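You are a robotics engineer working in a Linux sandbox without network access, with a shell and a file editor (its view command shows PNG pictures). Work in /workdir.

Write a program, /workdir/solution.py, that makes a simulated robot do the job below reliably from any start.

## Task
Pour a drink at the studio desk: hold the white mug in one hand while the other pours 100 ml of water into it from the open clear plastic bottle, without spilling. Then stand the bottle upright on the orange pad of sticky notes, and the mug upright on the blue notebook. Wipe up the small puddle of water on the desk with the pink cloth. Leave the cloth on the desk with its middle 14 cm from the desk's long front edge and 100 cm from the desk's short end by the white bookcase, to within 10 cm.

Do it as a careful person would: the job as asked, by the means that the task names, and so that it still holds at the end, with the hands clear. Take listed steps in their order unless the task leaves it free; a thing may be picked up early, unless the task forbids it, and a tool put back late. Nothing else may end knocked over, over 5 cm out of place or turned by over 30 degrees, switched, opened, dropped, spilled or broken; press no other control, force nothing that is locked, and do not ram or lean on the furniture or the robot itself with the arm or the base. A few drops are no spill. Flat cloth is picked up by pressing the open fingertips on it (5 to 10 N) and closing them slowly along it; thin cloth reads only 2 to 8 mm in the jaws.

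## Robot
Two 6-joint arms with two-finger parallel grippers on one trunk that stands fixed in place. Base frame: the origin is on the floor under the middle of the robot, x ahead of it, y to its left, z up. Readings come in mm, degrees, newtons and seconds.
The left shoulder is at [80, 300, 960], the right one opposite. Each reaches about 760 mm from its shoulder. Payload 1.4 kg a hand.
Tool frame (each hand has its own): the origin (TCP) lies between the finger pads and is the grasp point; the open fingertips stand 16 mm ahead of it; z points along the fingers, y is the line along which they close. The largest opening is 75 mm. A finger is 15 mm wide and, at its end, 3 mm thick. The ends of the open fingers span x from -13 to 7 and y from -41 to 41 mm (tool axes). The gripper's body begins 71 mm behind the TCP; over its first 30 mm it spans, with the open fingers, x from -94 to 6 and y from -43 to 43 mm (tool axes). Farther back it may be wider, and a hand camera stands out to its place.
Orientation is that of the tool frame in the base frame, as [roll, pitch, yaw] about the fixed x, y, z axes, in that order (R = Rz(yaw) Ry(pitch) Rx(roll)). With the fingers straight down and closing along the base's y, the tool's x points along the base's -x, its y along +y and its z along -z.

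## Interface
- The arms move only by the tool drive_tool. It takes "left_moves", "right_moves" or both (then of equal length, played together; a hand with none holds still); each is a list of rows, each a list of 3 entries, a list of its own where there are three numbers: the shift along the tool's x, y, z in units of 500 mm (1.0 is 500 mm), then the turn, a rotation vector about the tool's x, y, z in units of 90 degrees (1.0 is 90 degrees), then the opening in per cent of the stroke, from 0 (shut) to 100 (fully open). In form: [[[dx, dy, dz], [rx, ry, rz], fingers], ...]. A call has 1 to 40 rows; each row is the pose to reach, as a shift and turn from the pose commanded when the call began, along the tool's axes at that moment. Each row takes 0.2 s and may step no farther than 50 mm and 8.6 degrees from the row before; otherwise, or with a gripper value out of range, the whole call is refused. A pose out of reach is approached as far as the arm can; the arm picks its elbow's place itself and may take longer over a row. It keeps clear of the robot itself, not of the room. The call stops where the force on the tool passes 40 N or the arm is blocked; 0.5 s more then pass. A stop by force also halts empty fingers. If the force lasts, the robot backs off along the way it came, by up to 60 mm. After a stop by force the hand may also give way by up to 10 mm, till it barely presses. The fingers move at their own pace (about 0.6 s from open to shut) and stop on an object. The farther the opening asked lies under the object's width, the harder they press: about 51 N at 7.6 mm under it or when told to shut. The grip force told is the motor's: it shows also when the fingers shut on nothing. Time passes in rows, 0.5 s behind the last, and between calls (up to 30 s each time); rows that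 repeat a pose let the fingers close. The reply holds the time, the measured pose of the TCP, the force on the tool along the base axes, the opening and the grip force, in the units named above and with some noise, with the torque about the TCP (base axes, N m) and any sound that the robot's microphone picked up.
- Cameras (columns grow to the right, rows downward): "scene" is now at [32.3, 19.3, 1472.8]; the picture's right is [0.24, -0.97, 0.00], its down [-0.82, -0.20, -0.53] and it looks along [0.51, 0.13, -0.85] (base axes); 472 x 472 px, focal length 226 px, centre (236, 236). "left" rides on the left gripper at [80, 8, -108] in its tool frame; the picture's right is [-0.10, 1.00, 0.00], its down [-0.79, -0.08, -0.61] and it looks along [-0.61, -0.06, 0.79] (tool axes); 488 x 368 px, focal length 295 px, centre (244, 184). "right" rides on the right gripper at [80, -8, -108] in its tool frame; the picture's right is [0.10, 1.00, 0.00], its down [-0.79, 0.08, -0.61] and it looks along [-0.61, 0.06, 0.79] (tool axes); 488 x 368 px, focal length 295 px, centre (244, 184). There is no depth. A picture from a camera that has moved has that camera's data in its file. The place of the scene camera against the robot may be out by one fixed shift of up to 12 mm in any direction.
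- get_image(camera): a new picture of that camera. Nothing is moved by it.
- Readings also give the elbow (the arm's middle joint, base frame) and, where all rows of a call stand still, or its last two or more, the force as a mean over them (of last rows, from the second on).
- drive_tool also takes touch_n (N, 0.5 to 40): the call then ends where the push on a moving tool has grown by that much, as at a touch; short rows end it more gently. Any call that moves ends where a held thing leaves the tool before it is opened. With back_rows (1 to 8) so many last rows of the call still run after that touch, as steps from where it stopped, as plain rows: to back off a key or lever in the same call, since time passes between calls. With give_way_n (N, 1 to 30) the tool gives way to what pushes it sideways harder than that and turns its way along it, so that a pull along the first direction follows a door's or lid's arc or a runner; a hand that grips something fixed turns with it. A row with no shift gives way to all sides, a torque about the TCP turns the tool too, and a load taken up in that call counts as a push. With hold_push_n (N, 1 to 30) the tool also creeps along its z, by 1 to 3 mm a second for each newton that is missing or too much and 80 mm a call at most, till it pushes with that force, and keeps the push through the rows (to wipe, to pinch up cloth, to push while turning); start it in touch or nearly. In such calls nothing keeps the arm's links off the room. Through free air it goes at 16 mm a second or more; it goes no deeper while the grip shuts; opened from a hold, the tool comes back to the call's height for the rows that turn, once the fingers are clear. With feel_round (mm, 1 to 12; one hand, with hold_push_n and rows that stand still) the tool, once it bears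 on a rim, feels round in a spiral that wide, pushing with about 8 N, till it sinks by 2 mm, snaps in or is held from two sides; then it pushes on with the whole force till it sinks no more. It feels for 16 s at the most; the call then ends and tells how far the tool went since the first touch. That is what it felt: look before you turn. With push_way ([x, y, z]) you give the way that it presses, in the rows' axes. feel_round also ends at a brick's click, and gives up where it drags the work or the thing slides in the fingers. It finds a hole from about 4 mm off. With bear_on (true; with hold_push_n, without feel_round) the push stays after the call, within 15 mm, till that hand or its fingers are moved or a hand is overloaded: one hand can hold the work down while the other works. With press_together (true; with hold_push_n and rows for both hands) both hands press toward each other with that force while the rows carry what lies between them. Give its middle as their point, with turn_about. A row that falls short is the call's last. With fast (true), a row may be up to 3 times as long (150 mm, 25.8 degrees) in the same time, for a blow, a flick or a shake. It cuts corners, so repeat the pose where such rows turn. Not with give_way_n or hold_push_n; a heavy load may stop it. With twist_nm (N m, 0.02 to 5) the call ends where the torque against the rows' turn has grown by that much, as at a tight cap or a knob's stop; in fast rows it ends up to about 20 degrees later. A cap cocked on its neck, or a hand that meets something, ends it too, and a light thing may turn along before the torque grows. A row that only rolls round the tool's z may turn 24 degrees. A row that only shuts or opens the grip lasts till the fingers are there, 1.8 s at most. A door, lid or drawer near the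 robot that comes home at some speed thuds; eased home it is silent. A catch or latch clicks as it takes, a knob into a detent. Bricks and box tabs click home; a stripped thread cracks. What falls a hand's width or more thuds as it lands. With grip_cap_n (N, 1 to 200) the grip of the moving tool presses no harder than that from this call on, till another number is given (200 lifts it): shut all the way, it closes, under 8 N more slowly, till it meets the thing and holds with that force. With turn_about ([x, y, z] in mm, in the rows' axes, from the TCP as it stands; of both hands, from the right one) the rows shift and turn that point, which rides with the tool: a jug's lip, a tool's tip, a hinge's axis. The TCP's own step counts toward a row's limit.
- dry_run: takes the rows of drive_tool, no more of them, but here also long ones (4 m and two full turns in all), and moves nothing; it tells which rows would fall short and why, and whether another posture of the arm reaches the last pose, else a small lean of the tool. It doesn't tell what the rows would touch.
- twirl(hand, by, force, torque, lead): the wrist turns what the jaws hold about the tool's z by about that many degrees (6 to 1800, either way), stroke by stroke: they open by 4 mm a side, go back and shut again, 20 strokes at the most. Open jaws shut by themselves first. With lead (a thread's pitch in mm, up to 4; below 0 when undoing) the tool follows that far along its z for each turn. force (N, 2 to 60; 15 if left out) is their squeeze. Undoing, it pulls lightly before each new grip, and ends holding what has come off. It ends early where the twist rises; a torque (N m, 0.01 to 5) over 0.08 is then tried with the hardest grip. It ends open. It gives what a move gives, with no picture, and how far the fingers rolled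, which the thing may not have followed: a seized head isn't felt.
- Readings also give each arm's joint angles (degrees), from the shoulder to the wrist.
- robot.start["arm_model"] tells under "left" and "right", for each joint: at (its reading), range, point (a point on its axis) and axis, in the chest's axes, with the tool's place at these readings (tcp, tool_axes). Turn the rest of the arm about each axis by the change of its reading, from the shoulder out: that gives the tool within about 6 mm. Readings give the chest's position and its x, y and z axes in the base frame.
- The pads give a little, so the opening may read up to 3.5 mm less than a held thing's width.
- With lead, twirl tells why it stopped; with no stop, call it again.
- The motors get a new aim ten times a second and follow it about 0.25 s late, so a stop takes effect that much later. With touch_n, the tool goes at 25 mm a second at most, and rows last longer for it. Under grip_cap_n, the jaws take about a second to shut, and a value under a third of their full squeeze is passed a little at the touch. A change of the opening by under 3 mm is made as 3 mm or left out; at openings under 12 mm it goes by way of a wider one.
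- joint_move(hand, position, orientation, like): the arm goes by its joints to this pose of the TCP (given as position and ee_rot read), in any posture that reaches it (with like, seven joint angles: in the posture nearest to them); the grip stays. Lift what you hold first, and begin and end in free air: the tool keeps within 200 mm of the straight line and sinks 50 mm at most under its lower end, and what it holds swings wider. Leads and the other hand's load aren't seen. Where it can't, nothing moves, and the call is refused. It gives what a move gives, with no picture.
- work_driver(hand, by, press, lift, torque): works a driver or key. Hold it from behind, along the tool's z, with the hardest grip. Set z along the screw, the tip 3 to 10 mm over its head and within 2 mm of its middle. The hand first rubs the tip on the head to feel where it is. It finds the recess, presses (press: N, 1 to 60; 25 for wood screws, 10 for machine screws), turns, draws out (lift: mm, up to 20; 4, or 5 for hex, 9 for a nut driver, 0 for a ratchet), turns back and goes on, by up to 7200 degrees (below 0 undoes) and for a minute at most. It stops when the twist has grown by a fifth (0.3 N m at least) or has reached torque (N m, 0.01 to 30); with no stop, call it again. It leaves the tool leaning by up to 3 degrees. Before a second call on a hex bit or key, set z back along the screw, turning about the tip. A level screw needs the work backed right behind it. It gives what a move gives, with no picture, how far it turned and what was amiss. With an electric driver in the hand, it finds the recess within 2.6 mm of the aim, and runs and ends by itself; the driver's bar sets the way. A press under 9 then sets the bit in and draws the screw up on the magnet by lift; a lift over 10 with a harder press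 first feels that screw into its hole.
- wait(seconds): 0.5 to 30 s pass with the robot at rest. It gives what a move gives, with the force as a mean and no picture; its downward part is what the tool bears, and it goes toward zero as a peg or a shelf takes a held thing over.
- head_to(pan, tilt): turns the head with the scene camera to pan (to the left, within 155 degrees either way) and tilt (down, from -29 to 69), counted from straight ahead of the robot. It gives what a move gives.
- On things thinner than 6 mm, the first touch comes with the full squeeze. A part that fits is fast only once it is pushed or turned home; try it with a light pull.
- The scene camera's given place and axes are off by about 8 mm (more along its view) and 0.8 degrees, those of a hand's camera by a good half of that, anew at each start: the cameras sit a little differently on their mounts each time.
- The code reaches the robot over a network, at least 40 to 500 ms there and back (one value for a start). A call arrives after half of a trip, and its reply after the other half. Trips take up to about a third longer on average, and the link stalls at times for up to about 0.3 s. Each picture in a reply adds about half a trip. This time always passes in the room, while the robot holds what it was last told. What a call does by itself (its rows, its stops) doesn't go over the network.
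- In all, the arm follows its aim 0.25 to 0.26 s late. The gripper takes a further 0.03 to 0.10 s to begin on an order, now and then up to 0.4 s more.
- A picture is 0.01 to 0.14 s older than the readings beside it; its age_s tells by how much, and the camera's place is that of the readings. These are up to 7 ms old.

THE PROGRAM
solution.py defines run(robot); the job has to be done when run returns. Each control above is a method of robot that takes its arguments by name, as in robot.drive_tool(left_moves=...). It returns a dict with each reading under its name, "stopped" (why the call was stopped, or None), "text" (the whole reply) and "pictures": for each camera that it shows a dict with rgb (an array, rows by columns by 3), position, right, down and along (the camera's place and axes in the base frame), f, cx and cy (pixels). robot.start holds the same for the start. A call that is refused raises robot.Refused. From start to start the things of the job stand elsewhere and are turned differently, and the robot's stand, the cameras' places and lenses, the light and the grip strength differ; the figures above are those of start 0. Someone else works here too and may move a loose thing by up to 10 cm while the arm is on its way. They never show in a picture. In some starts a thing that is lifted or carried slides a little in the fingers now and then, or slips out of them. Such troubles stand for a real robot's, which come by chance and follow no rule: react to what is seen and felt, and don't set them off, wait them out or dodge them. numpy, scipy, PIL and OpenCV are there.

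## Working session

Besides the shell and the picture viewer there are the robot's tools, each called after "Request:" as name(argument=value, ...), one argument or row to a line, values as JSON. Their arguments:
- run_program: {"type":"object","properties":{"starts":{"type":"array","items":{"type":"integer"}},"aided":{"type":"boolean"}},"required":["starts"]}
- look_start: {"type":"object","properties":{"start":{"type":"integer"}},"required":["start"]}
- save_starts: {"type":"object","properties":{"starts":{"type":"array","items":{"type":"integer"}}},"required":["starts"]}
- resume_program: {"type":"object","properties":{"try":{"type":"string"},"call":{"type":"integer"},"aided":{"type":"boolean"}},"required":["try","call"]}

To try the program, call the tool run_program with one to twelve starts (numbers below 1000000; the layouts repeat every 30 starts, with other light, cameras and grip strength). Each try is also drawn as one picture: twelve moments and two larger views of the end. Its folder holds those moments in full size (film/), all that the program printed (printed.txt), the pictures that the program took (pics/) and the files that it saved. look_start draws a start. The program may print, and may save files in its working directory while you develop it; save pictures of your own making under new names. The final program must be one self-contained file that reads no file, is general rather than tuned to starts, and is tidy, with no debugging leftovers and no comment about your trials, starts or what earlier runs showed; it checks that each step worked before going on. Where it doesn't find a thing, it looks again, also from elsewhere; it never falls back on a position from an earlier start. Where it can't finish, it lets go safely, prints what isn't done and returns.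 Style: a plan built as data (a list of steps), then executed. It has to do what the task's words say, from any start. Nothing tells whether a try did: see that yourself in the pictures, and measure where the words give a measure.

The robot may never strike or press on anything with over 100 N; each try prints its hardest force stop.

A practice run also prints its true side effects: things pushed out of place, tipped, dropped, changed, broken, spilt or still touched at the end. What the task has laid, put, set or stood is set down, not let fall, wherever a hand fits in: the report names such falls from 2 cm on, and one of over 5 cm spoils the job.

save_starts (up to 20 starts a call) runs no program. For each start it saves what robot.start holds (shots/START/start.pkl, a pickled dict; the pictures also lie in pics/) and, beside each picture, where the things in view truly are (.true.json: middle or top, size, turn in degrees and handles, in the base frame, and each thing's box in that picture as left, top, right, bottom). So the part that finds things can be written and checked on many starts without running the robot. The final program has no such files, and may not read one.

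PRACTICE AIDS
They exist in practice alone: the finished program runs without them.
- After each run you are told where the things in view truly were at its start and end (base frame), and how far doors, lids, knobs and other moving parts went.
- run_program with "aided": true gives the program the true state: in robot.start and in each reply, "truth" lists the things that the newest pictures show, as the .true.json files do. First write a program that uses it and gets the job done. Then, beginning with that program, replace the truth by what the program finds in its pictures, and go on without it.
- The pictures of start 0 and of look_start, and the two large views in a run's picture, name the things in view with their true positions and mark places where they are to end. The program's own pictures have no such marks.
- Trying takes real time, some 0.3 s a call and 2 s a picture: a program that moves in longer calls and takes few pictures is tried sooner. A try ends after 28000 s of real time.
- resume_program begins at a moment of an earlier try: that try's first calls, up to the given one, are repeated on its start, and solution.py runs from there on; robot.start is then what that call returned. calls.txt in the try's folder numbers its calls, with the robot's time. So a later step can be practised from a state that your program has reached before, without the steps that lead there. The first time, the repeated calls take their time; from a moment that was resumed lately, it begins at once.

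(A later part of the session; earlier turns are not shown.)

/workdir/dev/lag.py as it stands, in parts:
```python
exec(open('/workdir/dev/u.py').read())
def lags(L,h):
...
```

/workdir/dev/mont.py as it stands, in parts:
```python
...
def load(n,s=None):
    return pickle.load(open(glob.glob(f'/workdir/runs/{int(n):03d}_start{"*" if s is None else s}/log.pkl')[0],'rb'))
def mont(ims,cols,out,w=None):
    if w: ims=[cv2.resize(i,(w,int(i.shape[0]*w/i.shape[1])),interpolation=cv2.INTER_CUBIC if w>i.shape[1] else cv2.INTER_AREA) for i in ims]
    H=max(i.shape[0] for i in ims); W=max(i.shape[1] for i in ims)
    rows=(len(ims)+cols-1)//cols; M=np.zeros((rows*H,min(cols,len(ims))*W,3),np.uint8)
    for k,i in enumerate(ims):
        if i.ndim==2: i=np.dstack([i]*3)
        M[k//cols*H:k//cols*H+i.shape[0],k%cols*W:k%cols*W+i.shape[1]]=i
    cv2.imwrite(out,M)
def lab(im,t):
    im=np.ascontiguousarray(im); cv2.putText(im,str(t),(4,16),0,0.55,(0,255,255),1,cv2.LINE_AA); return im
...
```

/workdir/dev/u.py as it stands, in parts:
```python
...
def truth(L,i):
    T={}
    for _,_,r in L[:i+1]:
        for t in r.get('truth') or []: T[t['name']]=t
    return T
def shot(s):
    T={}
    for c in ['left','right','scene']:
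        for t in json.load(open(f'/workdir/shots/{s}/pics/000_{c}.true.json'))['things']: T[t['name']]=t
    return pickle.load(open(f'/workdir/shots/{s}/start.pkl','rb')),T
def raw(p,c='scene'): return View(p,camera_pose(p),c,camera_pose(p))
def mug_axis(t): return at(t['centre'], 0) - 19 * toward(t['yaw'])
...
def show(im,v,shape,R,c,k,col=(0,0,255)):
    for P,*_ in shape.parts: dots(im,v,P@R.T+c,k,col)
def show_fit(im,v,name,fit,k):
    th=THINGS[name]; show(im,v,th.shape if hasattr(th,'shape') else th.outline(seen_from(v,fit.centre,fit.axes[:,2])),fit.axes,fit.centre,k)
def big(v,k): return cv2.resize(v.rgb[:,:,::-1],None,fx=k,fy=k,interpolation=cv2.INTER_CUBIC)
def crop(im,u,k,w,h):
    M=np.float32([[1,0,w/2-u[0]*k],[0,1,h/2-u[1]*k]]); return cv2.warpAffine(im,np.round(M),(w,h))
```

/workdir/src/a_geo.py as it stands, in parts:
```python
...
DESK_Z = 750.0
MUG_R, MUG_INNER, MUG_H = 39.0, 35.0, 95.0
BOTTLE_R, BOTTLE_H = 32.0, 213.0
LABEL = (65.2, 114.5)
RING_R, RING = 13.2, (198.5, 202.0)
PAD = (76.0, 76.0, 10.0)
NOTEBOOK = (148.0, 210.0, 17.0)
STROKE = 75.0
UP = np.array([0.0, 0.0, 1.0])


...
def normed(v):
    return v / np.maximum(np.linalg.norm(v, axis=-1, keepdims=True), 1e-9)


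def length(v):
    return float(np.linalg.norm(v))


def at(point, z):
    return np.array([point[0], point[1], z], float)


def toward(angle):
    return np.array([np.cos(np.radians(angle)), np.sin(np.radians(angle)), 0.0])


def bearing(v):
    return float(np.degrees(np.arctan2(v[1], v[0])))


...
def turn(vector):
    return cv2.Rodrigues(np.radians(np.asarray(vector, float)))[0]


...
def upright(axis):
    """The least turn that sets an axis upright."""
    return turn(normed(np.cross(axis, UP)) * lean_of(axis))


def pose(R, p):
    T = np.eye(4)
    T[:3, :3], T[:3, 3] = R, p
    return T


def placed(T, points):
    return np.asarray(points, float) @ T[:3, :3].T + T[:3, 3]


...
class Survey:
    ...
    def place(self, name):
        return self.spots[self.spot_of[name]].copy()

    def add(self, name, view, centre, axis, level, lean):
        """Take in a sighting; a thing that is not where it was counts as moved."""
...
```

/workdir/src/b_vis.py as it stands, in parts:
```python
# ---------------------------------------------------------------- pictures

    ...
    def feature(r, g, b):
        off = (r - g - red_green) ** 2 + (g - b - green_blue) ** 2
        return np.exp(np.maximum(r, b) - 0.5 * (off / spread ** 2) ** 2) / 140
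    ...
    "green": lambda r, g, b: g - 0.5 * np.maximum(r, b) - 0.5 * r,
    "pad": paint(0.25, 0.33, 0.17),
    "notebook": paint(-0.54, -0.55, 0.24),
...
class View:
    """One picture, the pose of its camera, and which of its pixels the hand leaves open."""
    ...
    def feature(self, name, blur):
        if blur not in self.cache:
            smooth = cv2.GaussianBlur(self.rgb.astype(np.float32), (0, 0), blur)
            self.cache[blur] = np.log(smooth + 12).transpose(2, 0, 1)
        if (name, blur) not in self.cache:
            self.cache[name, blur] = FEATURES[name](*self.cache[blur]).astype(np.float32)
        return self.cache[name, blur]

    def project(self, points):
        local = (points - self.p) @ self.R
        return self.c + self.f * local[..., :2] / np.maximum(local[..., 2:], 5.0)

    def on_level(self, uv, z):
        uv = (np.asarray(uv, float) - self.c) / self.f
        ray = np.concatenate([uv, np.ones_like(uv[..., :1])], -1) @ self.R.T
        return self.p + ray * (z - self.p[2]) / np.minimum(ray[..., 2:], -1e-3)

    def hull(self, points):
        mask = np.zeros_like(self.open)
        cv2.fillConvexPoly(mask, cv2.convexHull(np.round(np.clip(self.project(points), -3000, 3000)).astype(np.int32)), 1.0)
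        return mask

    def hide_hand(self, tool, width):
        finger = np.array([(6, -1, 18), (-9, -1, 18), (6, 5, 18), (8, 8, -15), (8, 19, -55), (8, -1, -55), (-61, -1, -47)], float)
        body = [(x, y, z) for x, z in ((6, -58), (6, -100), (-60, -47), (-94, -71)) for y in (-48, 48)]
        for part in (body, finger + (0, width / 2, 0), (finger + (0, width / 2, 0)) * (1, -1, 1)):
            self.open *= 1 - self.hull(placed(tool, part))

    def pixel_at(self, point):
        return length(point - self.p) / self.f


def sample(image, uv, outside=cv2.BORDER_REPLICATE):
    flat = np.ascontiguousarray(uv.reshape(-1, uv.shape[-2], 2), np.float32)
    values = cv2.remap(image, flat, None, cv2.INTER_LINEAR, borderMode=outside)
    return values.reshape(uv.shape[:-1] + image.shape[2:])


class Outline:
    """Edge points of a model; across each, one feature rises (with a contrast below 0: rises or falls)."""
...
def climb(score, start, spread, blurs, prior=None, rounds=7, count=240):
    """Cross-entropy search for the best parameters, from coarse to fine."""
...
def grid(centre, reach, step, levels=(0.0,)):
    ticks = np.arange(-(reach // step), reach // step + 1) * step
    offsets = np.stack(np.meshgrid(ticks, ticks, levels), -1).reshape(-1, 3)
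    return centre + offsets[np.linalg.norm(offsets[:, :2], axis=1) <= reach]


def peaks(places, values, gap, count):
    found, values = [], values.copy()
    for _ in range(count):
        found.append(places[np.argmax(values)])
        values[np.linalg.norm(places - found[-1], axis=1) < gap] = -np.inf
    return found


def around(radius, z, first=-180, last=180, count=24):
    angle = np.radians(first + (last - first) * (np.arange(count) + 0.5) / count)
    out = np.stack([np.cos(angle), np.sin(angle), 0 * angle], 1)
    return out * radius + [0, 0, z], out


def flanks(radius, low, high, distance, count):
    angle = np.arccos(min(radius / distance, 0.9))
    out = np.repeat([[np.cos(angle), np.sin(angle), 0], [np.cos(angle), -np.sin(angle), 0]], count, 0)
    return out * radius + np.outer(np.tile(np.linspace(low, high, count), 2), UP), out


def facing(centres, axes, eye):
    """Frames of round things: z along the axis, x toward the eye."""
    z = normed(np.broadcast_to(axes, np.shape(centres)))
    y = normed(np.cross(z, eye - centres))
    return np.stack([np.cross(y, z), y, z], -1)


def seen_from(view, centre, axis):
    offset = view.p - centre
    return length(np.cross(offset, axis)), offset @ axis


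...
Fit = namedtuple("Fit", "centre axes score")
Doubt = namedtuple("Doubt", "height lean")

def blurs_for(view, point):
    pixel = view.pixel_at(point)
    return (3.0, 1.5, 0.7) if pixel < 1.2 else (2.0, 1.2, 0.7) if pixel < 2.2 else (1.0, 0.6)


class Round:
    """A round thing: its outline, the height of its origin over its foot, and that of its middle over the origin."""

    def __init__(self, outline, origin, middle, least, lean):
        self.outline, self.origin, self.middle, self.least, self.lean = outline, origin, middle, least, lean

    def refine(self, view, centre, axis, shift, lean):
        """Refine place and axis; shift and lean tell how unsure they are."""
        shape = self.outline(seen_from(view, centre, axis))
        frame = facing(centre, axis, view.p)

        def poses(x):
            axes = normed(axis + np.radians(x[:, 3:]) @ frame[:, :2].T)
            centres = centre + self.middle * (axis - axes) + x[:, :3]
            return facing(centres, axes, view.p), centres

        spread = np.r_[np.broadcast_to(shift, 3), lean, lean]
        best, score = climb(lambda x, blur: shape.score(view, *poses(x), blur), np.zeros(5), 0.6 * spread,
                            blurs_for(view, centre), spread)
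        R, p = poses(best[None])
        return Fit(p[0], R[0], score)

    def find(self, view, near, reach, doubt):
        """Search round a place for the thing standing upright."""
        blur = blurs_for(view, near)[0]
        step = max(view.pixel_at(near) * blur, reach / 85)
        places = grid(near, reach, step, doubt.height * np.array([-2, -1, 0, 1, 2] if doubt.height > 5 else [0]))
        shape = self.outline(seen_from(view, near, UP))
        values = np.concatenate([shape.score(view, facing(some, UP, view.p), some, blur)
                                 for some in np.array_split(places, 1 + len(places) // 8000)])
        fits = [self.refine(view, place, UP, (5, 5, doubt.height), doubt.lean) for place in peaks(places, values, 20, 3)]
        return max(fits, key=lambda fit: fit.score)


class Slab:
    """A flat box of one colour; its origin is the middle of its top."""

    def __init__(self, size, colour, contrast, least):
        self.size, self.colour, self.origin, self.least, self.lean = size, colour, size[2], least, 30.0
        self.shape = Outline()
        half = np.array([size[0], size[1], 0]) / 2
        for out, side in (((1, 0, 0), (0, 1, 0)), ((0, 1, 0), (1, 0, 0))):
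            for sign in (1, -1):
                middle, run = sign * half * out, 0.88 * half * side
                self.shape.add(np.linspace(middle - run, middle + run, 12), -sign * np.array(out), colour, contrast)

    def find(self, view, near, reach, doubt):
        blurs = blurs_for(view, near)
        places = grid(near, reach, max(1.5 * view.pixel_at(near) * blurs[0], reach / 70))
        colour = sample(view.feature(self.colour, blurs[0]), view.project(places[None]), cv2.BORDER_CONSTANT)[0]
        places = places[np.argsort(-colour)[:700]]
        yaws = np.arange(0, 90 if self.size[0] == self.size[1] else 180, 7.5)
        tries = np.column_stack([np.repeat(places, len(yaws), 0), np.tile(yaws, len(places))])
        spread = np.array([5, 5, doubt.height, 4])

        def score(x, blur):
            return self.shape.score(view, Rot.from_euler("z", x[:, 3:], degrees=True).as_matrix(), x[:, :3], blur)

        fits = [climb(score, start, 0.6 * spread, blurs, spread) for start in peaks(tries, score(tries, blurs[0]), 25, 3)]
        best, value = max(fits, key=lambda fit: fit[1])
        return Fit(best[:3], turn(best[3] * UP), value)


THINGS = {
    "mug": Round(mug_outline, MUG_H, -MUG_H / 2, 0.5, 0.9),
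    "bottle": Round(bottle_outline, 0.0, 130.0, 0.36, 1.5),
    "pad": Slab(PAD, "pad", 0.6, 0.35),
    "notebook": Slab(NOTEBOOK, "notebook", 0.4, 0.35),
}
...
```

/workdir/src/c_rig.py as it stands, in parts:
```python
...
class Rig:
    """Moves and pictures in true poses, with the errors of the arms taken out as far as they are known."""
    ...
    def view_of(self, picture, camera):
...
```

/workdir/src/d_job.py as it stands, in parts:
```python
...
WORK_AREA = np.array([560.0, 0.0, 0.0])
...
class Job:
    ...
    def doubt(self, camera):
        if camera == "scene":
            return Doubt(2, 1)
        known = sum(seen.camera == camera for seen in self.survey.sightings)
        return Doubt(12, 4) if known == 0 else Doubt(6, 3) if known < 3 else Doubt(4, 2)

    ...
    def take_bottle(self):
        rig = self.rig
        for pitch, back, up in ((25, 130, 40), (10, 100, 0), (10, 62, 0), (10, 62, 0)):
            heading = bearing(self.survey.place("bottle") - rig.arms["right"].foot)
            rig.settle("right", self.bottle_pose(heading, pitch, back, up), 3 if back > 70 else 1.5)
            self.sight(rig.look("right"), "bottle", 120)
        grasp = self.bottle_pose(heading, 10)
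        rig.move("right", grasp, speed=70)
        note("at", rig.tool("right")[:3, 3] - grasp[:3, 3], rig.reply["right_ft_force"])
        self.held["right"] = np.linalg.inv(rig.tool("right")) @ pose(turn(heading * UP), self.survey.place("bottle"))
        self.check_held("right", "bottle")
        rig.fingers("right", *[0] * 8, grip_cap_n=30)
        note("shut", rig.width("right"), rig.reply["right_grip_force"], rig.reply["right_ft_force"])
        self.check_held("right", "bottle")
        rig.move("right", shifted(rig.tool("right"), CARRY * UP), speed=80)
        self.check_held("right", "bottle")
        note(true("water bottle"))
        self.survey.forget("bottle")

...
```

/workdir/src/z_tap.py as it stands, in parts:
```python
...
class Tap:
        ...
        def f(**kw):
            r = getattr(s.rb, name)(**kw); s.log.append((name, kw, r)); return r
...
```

View /workdir/v/m.png

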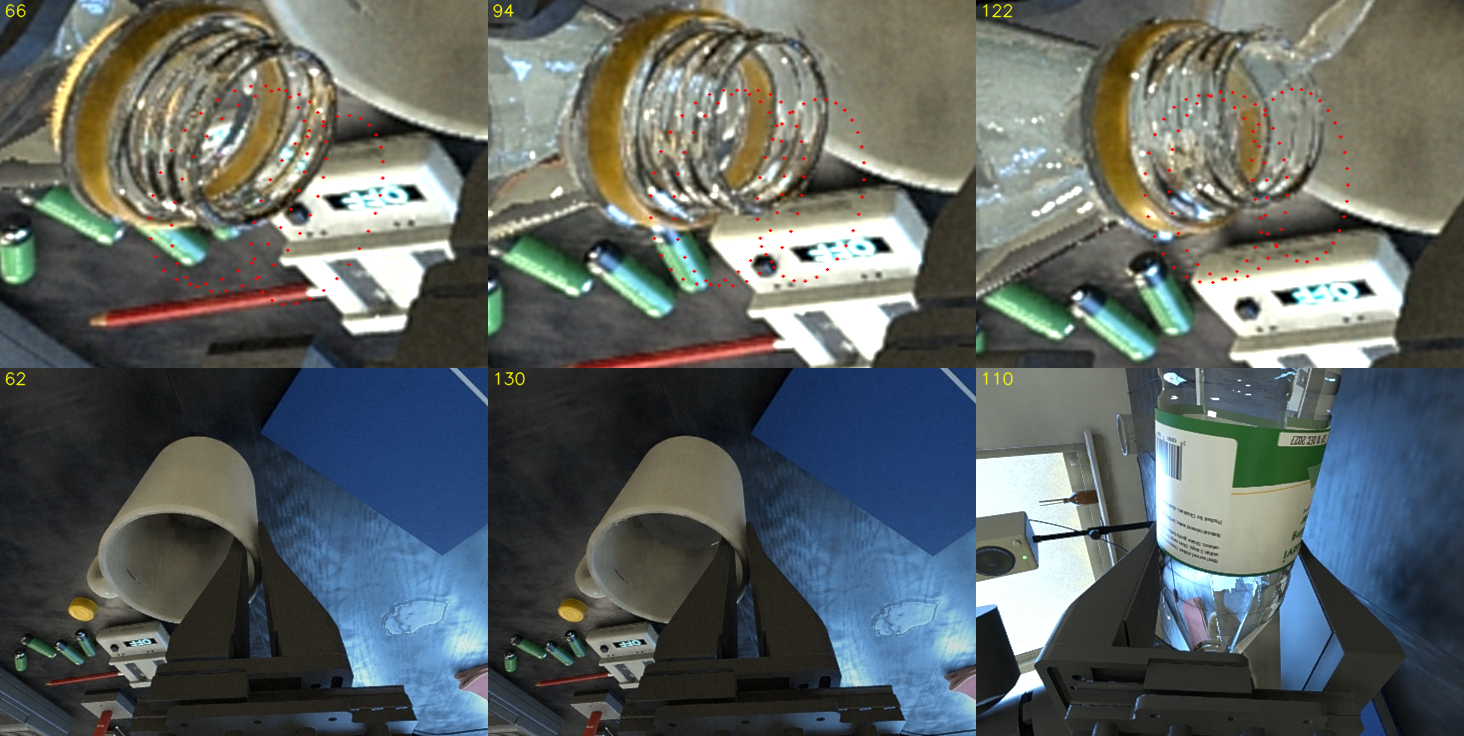

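```bash
cd /workdir; python3 - <<'E'
s=open('src/b_vis.py').read()
old=s[s.index('        body = [(x, y, z) for x, z in'):s.index('        for part in (body')]
s=s.replace(old,'''        body = [(x, side * (width / 2 + 19), z) for x, z in ((6, -56), (6, -90), (-60, -47), (-94, -71)) for side in (-1, 1)]
''')
old=s[s.index('def blurs_for'):s.index('class Slab:')]
new='''def blurs_for(view, point):
    return (2.0, 1.2, 0.7) if view.pixel_at(point) < 2.2 else (1.0, 0.6)


class Round:
    """A round thing: its outline, the height of its origin over its foot, and that of its middle over the origin."""

    def __init__(self, outline, origin, middle, least, lean):
        self.outline, self.origin, self.middle, self.least, self.lean = outline, origin, middle, least, lean

    def refine(self, view, centre, axis, shift, lean, finest=2):
        """Refine place and axis; shift and lean tell how unsure they are."""
        shape = self.outline(seen_from(view, centre, axis))
        frame = facing(centre, axis, view.p)

        def poses(x):
            axes = normed(axis + np.radians(x[:, 3:]) @ frame[:, :2].T)
            centres = centre + self.middle * (axis - axes) + x[:, :3]
            return facing(centres, axes, view.p), centres

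        spread = np.r_[np.broadcast_to(shift, 3), lean, lean]
        best, score = climb(lambda x, blur: shape.score(view, *poses(x), blur), np.zeros(5), 0.4 * spread,
                            blurs_for(view, centre)[-finest:], spread)
        R, p = poses(best[None])
        return Fit(p[0], R[0], score)

    def search(self, view, places, axis, blur, lean, count):
        shape = self.outline(seen_from(view, places.mean(0), axis))
        values = np.concatenate([shape.score(view, facing(some, axis, view.p), some, blur)
                                 for some in np.array_split(places, 1 + len(places) // 8000)])
        fits = [self.refine(view, place, axis, (5, 5, 2 if view.camera == "scene" else 5), lean) for place in peaks(places, values, 8, count)]
        return max(fits, key=lambda fit: fit.score)

    def close_by(self, view, near, axis, lean, reach=14):
        """Search finely all round a place."""
        step = max(2.0, 1.5 * view.pixel_at(near))
        levels = np.arange(-reach, reach + 0.1, step) if view.camera != "scene" else (0.0,)
        return self.search(view, grid(near, reach, step, levels), axis, 1.2, lean, 3)

    def find(self, view, near, reach, doubt):
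        """Search round a place for the thing standing upright."""
        fit = self.close_by(view, near, UP, doubt.lean)
        if fit.score < self.least + 0.2:
            blur = blurs_for(view, near)[0]
            step = max(view.pixel_at(near) * blur, reach / 85)
            levels = np.arange(-2 * doubt.height, 2 * doubt.height + 0.1, 4) if view.camera != "scene" else (0.0,)
            fit = max(fit, self.search(view, grid(near, reach, step * (1.5 if len(levels) > 5 else 1), levels), UP, blur, doubt.lean, 5),
                      key=lambda fit: fit.score)
        return fit


'''
open('src/b_vis.py','w').write(s.replace(old,new))
E
cat > /tmp/a.py <<'E'
exec(open('/workdir/dev/u.py').read())
ims=[]; rng=np.random.default_rng(0)
class R: pass
def views(run,s,idx):
    L=load(run,s); R.start=L[0][2]; rig=Rig(R)
    for i in idx:
        rig.reply=[r for n,k,r in L[:i] if 'left_width' in r][-1]
        yield i,rig.view_of(L[i][2]['pictures']['right'],'right'),at(truth(L,i)['water bottle']['centre'],750)
for run,s,idx in [(6,0,(37,40,44,48))]+[(4,s,(27,29)) for s in (1,5,7,11,20,23)]:
    for i,v,c in views(run,s,idx):
        t=time.time(); f=THINGS['bottle'].find(v,c,120,Doubt(12,4)); t=time.time()-t
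        out=[]
        for k in range(3):
            g=THINGS['bottle'].close_by(v,f.centre+rng.normal(0,5,3),normed(f.axes[:,2]+rng.normal(0,.02,3)),2); out.append(f'{g.score:.2f} {g.centre-f.centre+130*(g.axes[:,2]-f.axes[:,2])} {(g.axes[:2,2]-f.axes[:2,2])*57}')
        print(run,s,i,f'{f.score:.2f} {t:.1f}s',f.centre-c,f.axes[:2,2]*57,'|',' | '.join(out))
        im=big(v,1.); show_fit(im,v,'bottle',f,1.); ims.append(lab(im[:300,90:390],f'{s} {i}'))
mont(ims,6,'v/m.png',250)
E
python3 /tmp/a.py
```

```text
6 0 37 0.92 2.6s [ -3.5   5.6 -19.4] [ 4.3 -2.9] | 0.92 [-0. -0. -0.] [ 0. -0.] | 0.92 [0.1 0.  0. ] [-0.1 -0. ] | 0.92 [-0. -0.  0.] [0. 0.]
6 0 40 0.65 3.7s [  9.6  11.5 -18. ] [ 2.4 -4.4] | 0.65 [0.4 0.1 0.2] [-0.1 -0.2] | 0.65 [0.2 0.  0.1] [-0.1 -0.1] | 0.65 [ 0. -0. -0.] [ 0. -0.]
6 0 44 0.45 4.0s [29.6 20.  -3.6] [-2.1 -2. ] | 0.62 [-12.7  -8.2 -11.6] [ 6.3 -0.3] | 0.45 [0.  0.5 0.3] [-0.5  0.3] | 0.45 [-0.1  0.5  0.4] [-0.7  0.2]
6 0 48 0.73 3.9s [  7.6  11.6 -14.7] [ 2.6 -3.6] | 0.73 [0. 0. 0.] [-0. -0.] | 0.73 [-0. -0. -0.] [0. 0.] | 0.73 [0.1 0.  0.1] [-0.1 -0. ]
4 1 27 0.94 0.3s [ 0.4 -5.9  0.6] [-1.9  1.7] | 0.94 [0.1 0.1 0.1] [-0.2 -0.1] | 0.94 [0.1 0.1 0. ] [-0.1 -0.1] | 0.94 [-0. -0. -0.] [0.1 0. ]
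4 1 29 0.84 0.3s [ 3.5 -5.3 -0.6] [-2.4  1.1] | 0.84 [0. 0. 0.] [-0.  0.] | 0.84 [0.1 0.  0. ] [-0.1  0. ] | 0.84 [0. 0. 0.] [-0. -0.]
4 5 27 0.75 0.4s [-6.4 10.7  9.9] [-0.9 -1.7] | 0.75 [-0.1 -0.  -0. ] [0. 0.] | 0.75 [-0.1 -0.  -0. ] [0.1 0. ] | 0.75 [0.3 0.1 0.1] [-0.2 -0.1]
4 5 29 0.59 0.4s [-1.9  7.9  7.2] [-2.5 -1.6] | 0.59 [0.5 0.3 0.3] [-0.2 -0.2] | 0.59 [-0. -0. -0.] [0. 0.] | 0.59 [0.1 0.1 0.1] [-0. -0.]
4 7 27 0.70 2.9s [ 21.    4.2 -25.6] [-3.2 -3.1] | 0.87 [-10.4  -2.3  -1.4] [6.2 1.2] | 0.70 [-0.4 -0.   0. ] [-0. -0.] | 0.70 [ 0.  -0.   0.1] [-0.2 -0. ]
4 7 29 0.78 5.1s [  1.2   2.8 -26.8] [ 3.4 -2.3] | 0.78 [-0.2 -0.1 -0.1] [0.1 0. ] | 0.78 [-0.3 -0.1 -0.1] [0.1 0. ] | 0.78 [-0.1 -0.  -0. ] [ 0. -0.]
4 11 27 0.83 3.0s [ 1.7 10.9 22.1] [-2.9 -4.6] | 0.83 [-0.1 -0.   0. ] [-0.1 -0. ] | 0.82 [0.1 0.1 0.1] [-0.1 -0.1] | 0.83 [-0.  0.  0.] [-0.  -0.1]
4 11 29 0.71 0.3s [-1.   9.9 20.7] [-3.3 -3.8] | 0.72 [0.3 0.3 0.3] [-0.2 -0.2] | 0.72 [0.2 0.2 0.2] [-0.1 -0.1] | 0.72 [0.2 0.2 0.1] [-0.1 -0.1]
4 20 27 0.92 0.4s [ 1.  -4.  -3.7] [-2.5  3. ] | 0.92 [-0.2 -0.1 -0.1] [0.2 0.1] | 0.92 [-0.1 -0.1 -0. ] [0.1 0. ] | 0.92 [-0. -0.  0.] [-0.1  0. ]
4 20 29 0.88 0.4s [ 4.8 -6.8 -5. ] [-2.9  3.3] | 0.88 [0.1 0.  0. ] [-0.1 -0. ] | 0.88 [0. 0. 0.] [-0.  0.] | 0.88 [0.1 0.  0. ] [-0.1 -0. ]
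4 23 27 0.80 2.8s [ 3.9  5.7 27.8] [-4.4 -4.5] | 0.80 [1.  0.2 0.3] [-0.5 -0.2] | 0.80 [1.1 0.2 0.3] [-0.6 -0.2] | 0.80 [0.9 0.2 0.3] [-0.6 -0.3]
4 23 29 0.50 4.5s [-4.8  0.  21. ] [-1.4 -1.3] | 0.50 [0.1 0.  0.1] [-0.1 -0. ] | 0.50 [-0.1 -0.  -0.1] [0.1 0. ] | 0.50 [-0. -0. -0.] [ 0. -0.]
```

View /workdir/v/m.png

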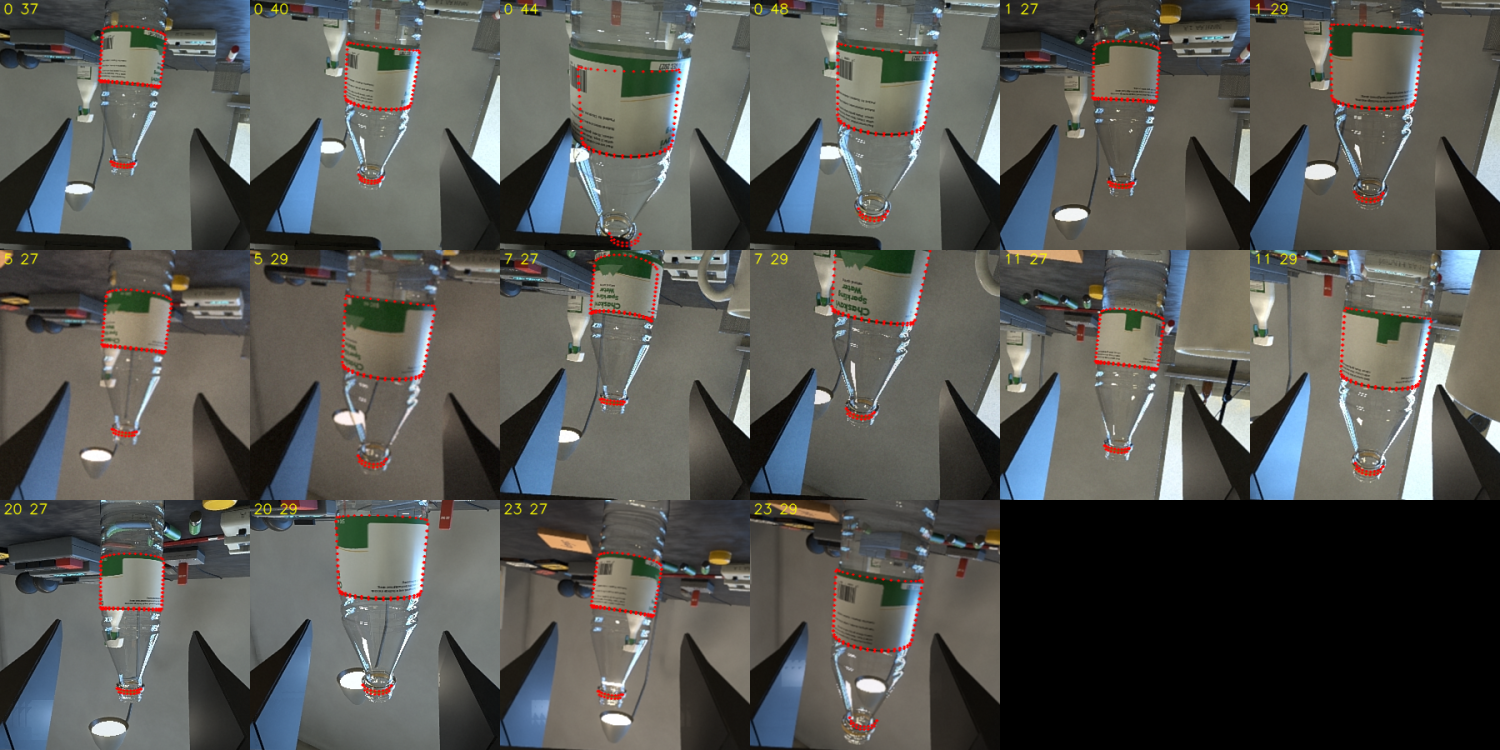

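```bash
cd /workdir; python3 - <<'E'
s=open('src/b_vis.py').read()
s=s.replace('''            fit = max(fit, self.search(view, grid(near, reach, step * (1.5 if len(levels) > 5 else 1), levels), UP, blur, doubt.lean, 5),
                      key=lambda fit: fit.score)
        return fit
''','''            places = grid(near, reach, step * (1.5 if len(levels) > 5 else 1), levels)
            fit = best_of([fit, self.search(view, places, UP, blur, doubt.lean, 5)])
        if view.camera == "scene":
            return fit
        axes = [normed(UP + np.radians(doubt.lean) * toward(way)) for way in range(0, 360, 90)]
        middle = fit.centre + self.middle * fit.axes[:, 2]
        return best_of([fit] + [self.refine(view, middle - self.middle * axis, axis, 5, doubt.lean) for axis in axes])
''')
s=s.replace('''        fits = [self.refine(view, place, axis, (5, 5, 2 if view.camera == "scene" else 5), lean) for place in peaks(places, values, 8, count)]
        return max(fits, key=lambda fit: fit.score)
''','''        shift = (5, 5, 2 if view.camera == "scene" else 5)
        return best_of([self.refine(view, place, axis, shift, lean) for place in peaks(places, values, 8, count)])
''')
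s=s.replace('''def blurs_for(''','''def best_of(fits):
    return max(fits, key=lambda fit: fit.score)


def blurs_for(''')
s=s.replace('Round(bottle_outline, 0.0, 130.0, 0.36, 1.5)','Round(bottle_outline, 0.0, 100.0, 0.38, 1.5)')
s=s.replace('''    "pad": paint''','''    "warm": lambda r, g, b: r - b,
    "water": lambda r, g, b: b - 0.6 * r,
    "pad": paint''')
s+='''def neck_outline(eye):
    """The orange ring of the bottle's neck about its middle, seen from near."""
    shape = Outline()
    for side in (-1, 1):
        shape.add(around(RING_R, side * RING_WIDTH / 2, -70, 70, 16)[0], -side * UP, "orange", 0.3)
    points, out = flanks(RING_R, -1.0, 1.0, eye[0], 2)
    return shape.add(points, -out, "orange", 0.3)


NECK = Round(neck_outline, 0.0, 0.0, 0.5, None)


def water_level(view, mug):
    """The height of the water over the foot of a mug with this pose, and how clearly its edge shows."""
    rim, axis = mug[:3, 3], mug[:3, 2]
    axes = facing(rim, axis, view.p)
    heights = np.arange(MUG_FLOOR + 3, 70, 0.25)
    ring = around(MUG_INNER, 0, 100, 260, 60)[0] @ axes.T
    edges = rim + (heights[:, None, None] - MUG_H - ring[:, 2:] / axis[2]) * axis + ring
    uv = view.project(edges)
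    across = normed(np.gradient(uv, axis=1))[..., ::-1] * (1, -1)
    across *= 1.2 * np.sign((across * (view.project(edges - axis) - uv)).sum(-1, keepdims=True))
    image = view.feature("water", 0.8)
    seen = sample(view.open * view.hull(around(MUG_INNER - 1.5, 0, count=48)[0] @ axes.T + rim), uv)
    rise = np.clip(sample(image, uv + across) - sample(image, uv - across), -0.08, 0.08) / 0.08
    clearness = np.convolve((rise * seen).sum(1) / (8 + seen.sum(1)), np.hanning(9) / 4, "same")
    return heights[np.argmax(clearness)], clearness.max()


def find_desk(view):
    """The desk's pose: at its front right corner, x along the front edge to that corner, y to the back."""
    warm, light = view.feature("warm", 1.0), view.feature("light", 1.0)

    def step(image, points, out):
        rise = sample(image, view.project(points + 12 * out), cv2.BORDER_REFLECT) - sample(image, view.project(points - 12 * out), cv2.BORDER_REFLECT)
        return np.clip(rise / 0.3, -1, 1).mean(-1)

    def front(yaw):
        starts = at(WORK_AREA, DESK_Z) - np.arange(-100, 500, 4.0)[:, None] * toward(yaw + 90)
        values = step(warm, starts[:, None] + np.linspace(-350, 550, 60)[:, None] * toward(yaw), -toward(yaw + 90))
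        return values.max(), yaw, starts[np.argmax(values)]

    front_score, yaw, start = max((front(yaw) for yaw in np.arange(-100, 0, 0.5)), key=lambda line: line[0])
    corners = start + np.arange(300, 1300, 4.0)[:, None] * toward(yaw)
    ends = corners[:, None] + np.linspace(20, 650, 60)[:, None] * toward(yaw + 90)
    values = (step(warm, ends, toward(yaw)) + step(light, ends, toward(yaw))) / 2
    return pose(turn(yaw * UP), corners[np.argmax(values)]), min(front_score, values.max())


def cloth_patch(view):
    """The points of the largest pink patch, taken to lie on the desk."""
    pink = (view.feature("cloth", 1.0) * view.open > 0.22).astype(np.uint8)
    count, labels, stats, _ = cv2.connectedComponentsWithStats(cv2.morphologyEx(pink, cv2.MORPH_CLOSE, np.ones((3, 3))))
    best = np.zeros((0, 3))
    for label in 1 + np.argsort(-stats[1:, cv2.CC_STAT_AREA])[:4]:
        rough = view.on_level(np.argwhere(labels == label)[:, ::-1].mean(0), DESK_Z + 10)
        places = grid(rough, 260, 4.0)
        inside = sample((labels == label).astype(np.float32), view.project(places[None]), cv2.BORDER_CONSTANT)[0] > 0.5
        if inside.sum() > len(best) and length(rough[:2]) < 1100:
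            best = places[inside]
    return best


'''
open('src/b_vis.py','w').write(s)
s=open('src/a_geo.py').read()
s=s.replace('MUG_R, MUG_INNER, MUG_H = 39.0, 35.0, 95.0','MUG_R, MUG_INNER, MUG_H, MUG_FLOOR = 39.0, 35.0, 95.0, 6.0').replace('RING_R, RING = 13.2, (198.5, 202.0)','RING_R, RING, RING_WIDTH = 13.2, (198.5, 202.0), 4.5')
s=s.replace('STROKE = 75.0\n','STROKE = 75.0\nWORK_AREA = np.array([560.0, 0.0, 0.0])\n')
open('src/a_geo.py','w').write(s)
E
sed -i '/^WORK_AREA/d' src/d_job.py
python3 /tmp/a.py | cut -c1-62
cat > /tmp/b.py <<'E'
exec(open('/workdir/dev/u.py').read())
for s in (1,5,7,11,20,23,0):
    L=load(4,s) if s else load(6); T=truth(L,99); v=raw(L[3 if s else 4][2]['pictures']['scene']); D,sc=find_desk(v)
    goal=at(T['desk side leaf']['top'],750)-400*toward(-45); P=cloth_patch(v)
    print(s,placed(D,(-1000,140,0))-goal,bearing(D[:3,0]),round(sc,2),len(P)*16,P.mean(0)-T['pink microfibre cloth']['centre'],end=' ')
    if s: P=cloth_patch(raw(L[11][2]['pictures']['left'])); print(len(P)*16,P.mean(0)-T['pink microfibre cloth']['centre'])
print()
L=load(6); N=pickle.load(open('runs/006_start0/notes.pkl','rb')); ims=[]
for i,t,d in N:
    if t!='pour': continue
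    v=View(L[i][2]['pictures']['left'],d['T'],'left',None); B=d['bottle']; c=placed(B,(0,0,200.2)); s=''
    for RING_R,RING_WIDTH in ((13.2,3.5),(13.2,4.5),(13.2,5.5)):
        f=NECK.close_by(v,c,B[:3,2],2,20); s+=f' | {f.score:.2f} {f.centre-c}'
        if RING_WIDTH==4.5 and i in (66,94,122):
            im=np.clip(big(v,3.).astype(float)*1.7,0,255).astype(np.uint8); show(im,v,neck_outline(seen_from(v,f.centre,f.axes[:,2])),f.axes,f.centre,3); ims.append(crop(im,v.project(f.centre),3,400,300))
    if i%2==0: print(i,np.round(water_level(v,d['mug']),2).tolist(),s)
mont(ims,3,'v/m.png')
E
python3 /tmp/b.py
```

```text
6 0 37 0.92 3.5s [ -3.3   5.6 -19.4] [ 4.2 -2.9] | 0.92 [-0.1 
6 0 40 0.65 4.1s [  9.7  11.5 -18. ] [ 2.5 -4.5] | 0.65 [0.5 0
6 0 44 0.47 3.2s [19.1 19.1 -6.8] [ 2.  -2.8] | 0.62 [-11.7  -
6 0 48 0.73 4.7s [  7.7  11.6 -14.7] [ 2.6 -3.6] | 0.73 [0.1 0
4 1 27 0.94 0.7s [ 0.3 -6.   0.6] [-1.9  1.7] | 0.94 [0.1 0.1 
4 1 29 0.84 0.8s [ 3.6 -5.2 -0.5] [-2.4  1.1] | 0.84 [-0.  -0.
4 5 27 0.75 0.8s [-6.2 10.9  9.9] [-1.  -1.7] | 0.75 [-0.1 -0.
4 5 29 0.59 0.6s [-1.5  8.2  7.4] [-2.6 -1.7] | 0.59 [0.3 0.2 
4 7 27 0.83 2.8s [ -1.5   0.9 -27.3] [ 2.8 -2.2] | 0.87 [-1.4 
4 7 29 0.78 5.5s [  1.    2.7 -26.9] [ 3.4 -2.2] | 0.78 [-0.1 
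4 11 27 0.83 2.9s [ 1.8 11.  22.1] [-2.9 -4.6] | 0.83 [-0.1 -0
4 11 29 0.72 0.6s [-0.6 10.3 20.8] [-3.3 -3.9] | 0.72 [0. 0. 0
4 20 27 0.92 0.7s [ 1.  -4.  -3.7] [-2.5  3. ] | 0.92 [-0.2 -0
4 20 29 0.88 0.7s [ 4.9 -6.8 -5. ] [-2.9  3.3] | 0.88 [0.1 0. 
4 23 27 0.80 2.7s [ 6.3  6.3 28.3] [-5.  -4.7] | 0.80 [0.1 0. 
4 23 29 0.52 4.7s [ 2.5  3.3 23.7] [-5.5 -3.4] | 0.49 [ 0.9 -0
1 [-53.8  29.1   0. ] -44.5 0.69 13424 [-28.  -12.3   4. ] 24608 [-5.6 -0.6  4. ]
5 [16.8  7.3  0. ] -46.0 0.7 21776 [20.2 -9.3  4. ] 20528 [-16.6 -21.2   4. ]
7 [-23.3  -7.4   0. ] -44.0 0.7 20080 [-20.8 -22.5   4. ] 25696 [14.2 14.4  4. ]
11 [ 18.5 -19.1   0. ] -43.5 0.68 16112 [  5.  -17.4   4. ] 28944 [12.  34.7  4. ]
20 [ 26.6 -36.    0. ] -44.5 0.7 22672 [10.3 -3.8  4. ] 33888 [43.1 30.7  4. ]
23 [-6.3  5.1  0. ] -44.5 0.7 22272 [-8.7 11.2  4. ] 23328 [ -9.6 -12.8   4. ]
0 [-43.8  15.8   0. ] -44.5 0.68 20000 [-21.1 -13.    4. ] 
66 [69.75, -0.04]  | 0.80 [-15.4  -9.    2.5] | 0.76 [-16.8  -8.    3.2] | 0.67 [ 13.6 -15.3 -17.1]
74 [63.75, -0.04]  | 0.85 [-16.1  -8.3   3.5] | 0.82 [-16.8  -7.8   4. ] | 0.72 [-15.5  -7.7   2.7]
80 [69.75, -0.02]  | 0.80 [-15.3  -8.3   3.1] | 0.75 [-11.6  -8.9  -0.2] | 0.68 [ 11.5 -14.2 -16.4]
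88 [65.0, -0.04]  | 0.79 [-16.4  -7.2   3.5] | 0.76 [-15.6  -7.1   2.7] | 0.71 [-14.3  -6.9   1.5]
94 [61.5, -0.03]  | 0.83 [-17.7  -7.    4.9] | 0.80 [-12.8  -8.1   0.9] | 0.73 [-12.3  -8.    0.4]
102 [69.75, -0.05]  | 0.83 [-15.2  -7.7   4.5] | 0.77 [-11.3  -8.4   0.9] | 0.69 [-10.2  -8.4   0. ]
108 [69.75, -0.04]  | 0.83 [-15.1  -7.9   3.3] | 0.77 [-13.9  -7.7   2.1] | 0.71 [-11.6  -8.    0. ]
116 [11.5, 0.79]  | 0.80 [-12.8  -8.2   2.6] | 0.75 [-5.8 -9.8 -3.7] | 0.68 [  9.4 -12.6 -14.3]
122 [24.0, 0.78]  | 0.81 [-13.4  -7.2   3.2] | 0.78 [-4.  -9.5 -5.3] | 0.70 [ 13.5 -13.1 -17.4]
```

View /workdir/v/m.png

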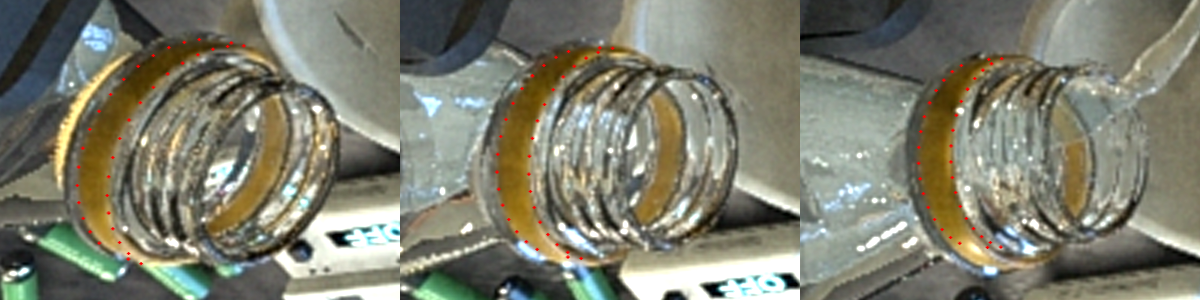

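```bash
cd /workdir; sed -i 's/RING_R, RING, RING_WIDTH = 13.2, (198.5, 202.0), 4.5/RING_R, RING = 13.2, (198.5, 202.0)/' src/a_geo.py; sed -i 's|side \* RING_WIDTH / 2|side * np.ptp(RING) / 2|' src/b_vis.py; cat > /tmp/a.py <<'E'
exec(open('/workdir/dev/u.py').read())
for s in range(30):
    st,T=shot(s); leaf=at(T['desk side leaf']['top'],0); D=pose(turn(-45*UP),leaf); Di=np.linalg.inv(D); F=np.array([60,300.,0])
    g=placed(D,(-400,0,0)); p=placed(D,(-640,165,0)); n=at(T['blue notebook']['centre'],0); N=np.linalg.inv(pose(turn(T['blue notebook']['yaw']*UP),n))
    gap=lambda x: length(np.maximum(np.abs(placed(N,x)[:2])-(74,105),0))
    pad=at(T['sticky notes']['centre'],0); b=at(T['water bottle']['centre'],0)
    print(s,'note uv',placed(Di,n)[:2].round(),'goal r %.0f d %.0f gap %.0f'%(length(g-F),length(g-n),gap(g)),'pud r %.0f d %.0f gap %.0f'%(length(p-F),length(p-n),gap(p)),'pad uv',placed(Di,pad)[:2].round(),'r %.0f'%length(pad-[60,-300,0]),'bot',placed(Di,b)[:2].round(),'mug',placed(Di,mug_axis(T['mug']))[:2].round())
E
python3 /tmp/a.py
```

```text
0 note uv [-589.  -18.] goal r 461 d 190 gap 77 pud r 361 d 190 gap 65 pad uv [ -4. -99.] r 618 bot [-216.  -59.] mug [-357.   56.]
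1 note uv [-569.  -35.] goal r 477 d 173 gap 98 pud r 403 d 212 gap 107 pad uv [-144.  -87.] r 589 bot [-177.   33.] mug [-360.  -23.]
2 note uv [-611.  -31.] goal r 477 d 213 gap 102 pud r 403 d 198 gap 119 pad uv [40. -7.] r 755 bot [-207.   -8.] mug [-334.  -74.]
3 note uv [-620.   -1.] goal r 508 d 220 gap 146 pud r 391 d 167 gap 61 pad uv [-23.  62.] r 763 bot [-223.   -1.] mug [-426.   75.]
4 note uv [-602.   15.] goal r 523 d 202 gap 128 pud r 430 d 155 gap 44 pad uv [-84.  12.] r 729 bot [-269.   23.] mug [-440. -109.]
5 note uv [-624.  -28.] goal r 498 d 225 gap 125 pud r 354 d 194 gap 70 pad uv [ 16. -52.] r 665 bot [-211.  -28.] mug [-410.  -72.]
6 note uv [-582.   39.] goal r 477 d 186 gap 110 pud r 403 d 139 gap 17 pad uv [-205.  -83.] r 567 bot [-101.   28.] mug [-352.   22.]
7 note uv [-607.  -63.] goal r 498 d 217 gap 111 pud r 354 d 230 gap 149 pad uv [-165.  -92.] r 515 bot [-208.   48.] mug [-344.   88.]
8 note uv [-600.   13.] goal r 461 d 200 gap 77 pud r 361 d 158 gap 40 pad uv [-145.   -4.] r 619 bot [-267.  -52.] mug [-393.  -24.]
9 note uv [-544.   -8.] goal r 461 d 144 gap 68 pud r 361 d 198 gap 69 pad uv [-112.  -59.] r 586 bot [-250.  -83.] mug [-363.  -22.]
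10 note uv [-600.   30.] goal r 461 d 203 gap 81 pud r 361 d 140 gap 28 pad uv [-72.  34.] r 686 bot [-187.  -49.] mug [-345.  -80.]
11 note uv [-561.  -14.] goal r 432 d 162 gap 86 pud r 382 d 196 gap 70 pad uv [-177.  -44.] r 597 bot [-270.  -17.] mug [-401. -112.]
12 note uv [-574.   11.] goal r 508 d 175 gap 97 pud r 391 d 167 gap 56 pad uv [-70.  -5.] r 681 bot [-203.  -25.] mug [-367.  -11.]
13 note uv [-584.    7.] goal r 498 d 184 gap 101 pud r 354 d 168 gap 62 pad uv [-118.   87.] r 691 bot [-243.  -42.] mug [-350.   28.]
14 note uv [-634.  -55.] goal r 498 d 240 gap 127 pud r 354 d 220 gap 146 pad uv [-82.  41.] r 671 bot [-185.  -71.] mug [-444.  -28.]
15 note uv [-625.   17.] goal r 477 d 226 gap 148 pud r 403 d 149 gap 44 pad uv [-192.  -83.] r 573 bot [-250.   33.] mug [-447.  -39.]
16 note uv [-584.    4.] goal r 498 d 184 gap 79 pud r 354 d 170 gap 84 pad uv [-3. 31.] r 712 bot [-199.  -16.] mug [-388.   98.]
17 note uv [-595.  -28.] goal r 461 d 197 gap 104 pud r 361 d 198 gap 71 pad uv [-49. -54.] r 625 bot [-248.   40.] mug [-381.  -22.]
18 note uv [-612.  -23.] goal r 508 d 213 gap 137 pud r 391 d 190 gap 83 pad uv [-68. -72.] r 629 bot [-197.  -47.] mug [-331.  -70.]
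19 note uv [-595.   34.] goal r 498 d 198 gap 73 pud r 354 d 138 gap 10 pad uv [-122. -100.] r 535 bot [-153.   45.] mug [-394.  -82.]
20 note uv [-605.    1.] goal r 508 d 205 gap 108 pud r 391 d 167 gap 41 pad uv [-153.  -92.] r 563 bot [-123.   88.] mug [-376.  -44.]
21 note uv [-554.   -5.] goal r 477 d 154 gap 59 pud r 403 d 191 gap 82 pad uv [-138.  -87.] r 592 bot [-132.   65.] mug [-381.  106.]
22 note uv [-593.   17.] goal r 461 d 193 gap 108 pud r 361 d 155 gap 33 pad uv [-6. 11.] r 703 bot [-136.   94.] mug [-369.   45.]
23 note uv [-598.  -42.] goal r 498 d 203 gap 87 pud r 354 d 212 gap 84 pad uv [35. 28.] r 735 bot [-159.  -70.] mug [-387.  -31.]
24 note uv [-589.   19.] goal r 461 d 190 gap 63 pud r 361 d 155 gap 75 pad uv [-121.  -71.] r 571 bot [-245.  -36.] mug [-356.   71.]
25 note uv [-605.   12.] goal r 498 d 205 gap 103 pud r 354 d 157 gap 47 pad uv [-95. -20.] r 615 bot [-206.  -11.] mug [-394.  100.]
26 note uv [-622.  -11.] goal r 461 d 222 gap 148 pud r 361 d 177 gap 71 pad uv [-110.   32.] r 666 bot [-302.   87.] mug [-460.  -85.]
27 note uv [-609.   46.] goal r 508 d 214 gap 106 pud r 391 d 123 gap 43 pad uv [-121.   30.] r 684 bot [-229.  -25.] mug [-384.   18.]
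28 note uv [-616.   29.] goal r 498 d 218 gap 119 pud r 354 d 138 gap 24 pad uv [-68. -35.] r 619 bot [-201.  -48.] mug [-411.   17.]
29 note uv [-605.  -15.] goal r 461 d 205 gap 93 pud r 361 d 183 gap 108 pad uv [-86.  23.] r 669 bot [-190.  -49.] mug [-366.   10.]
```

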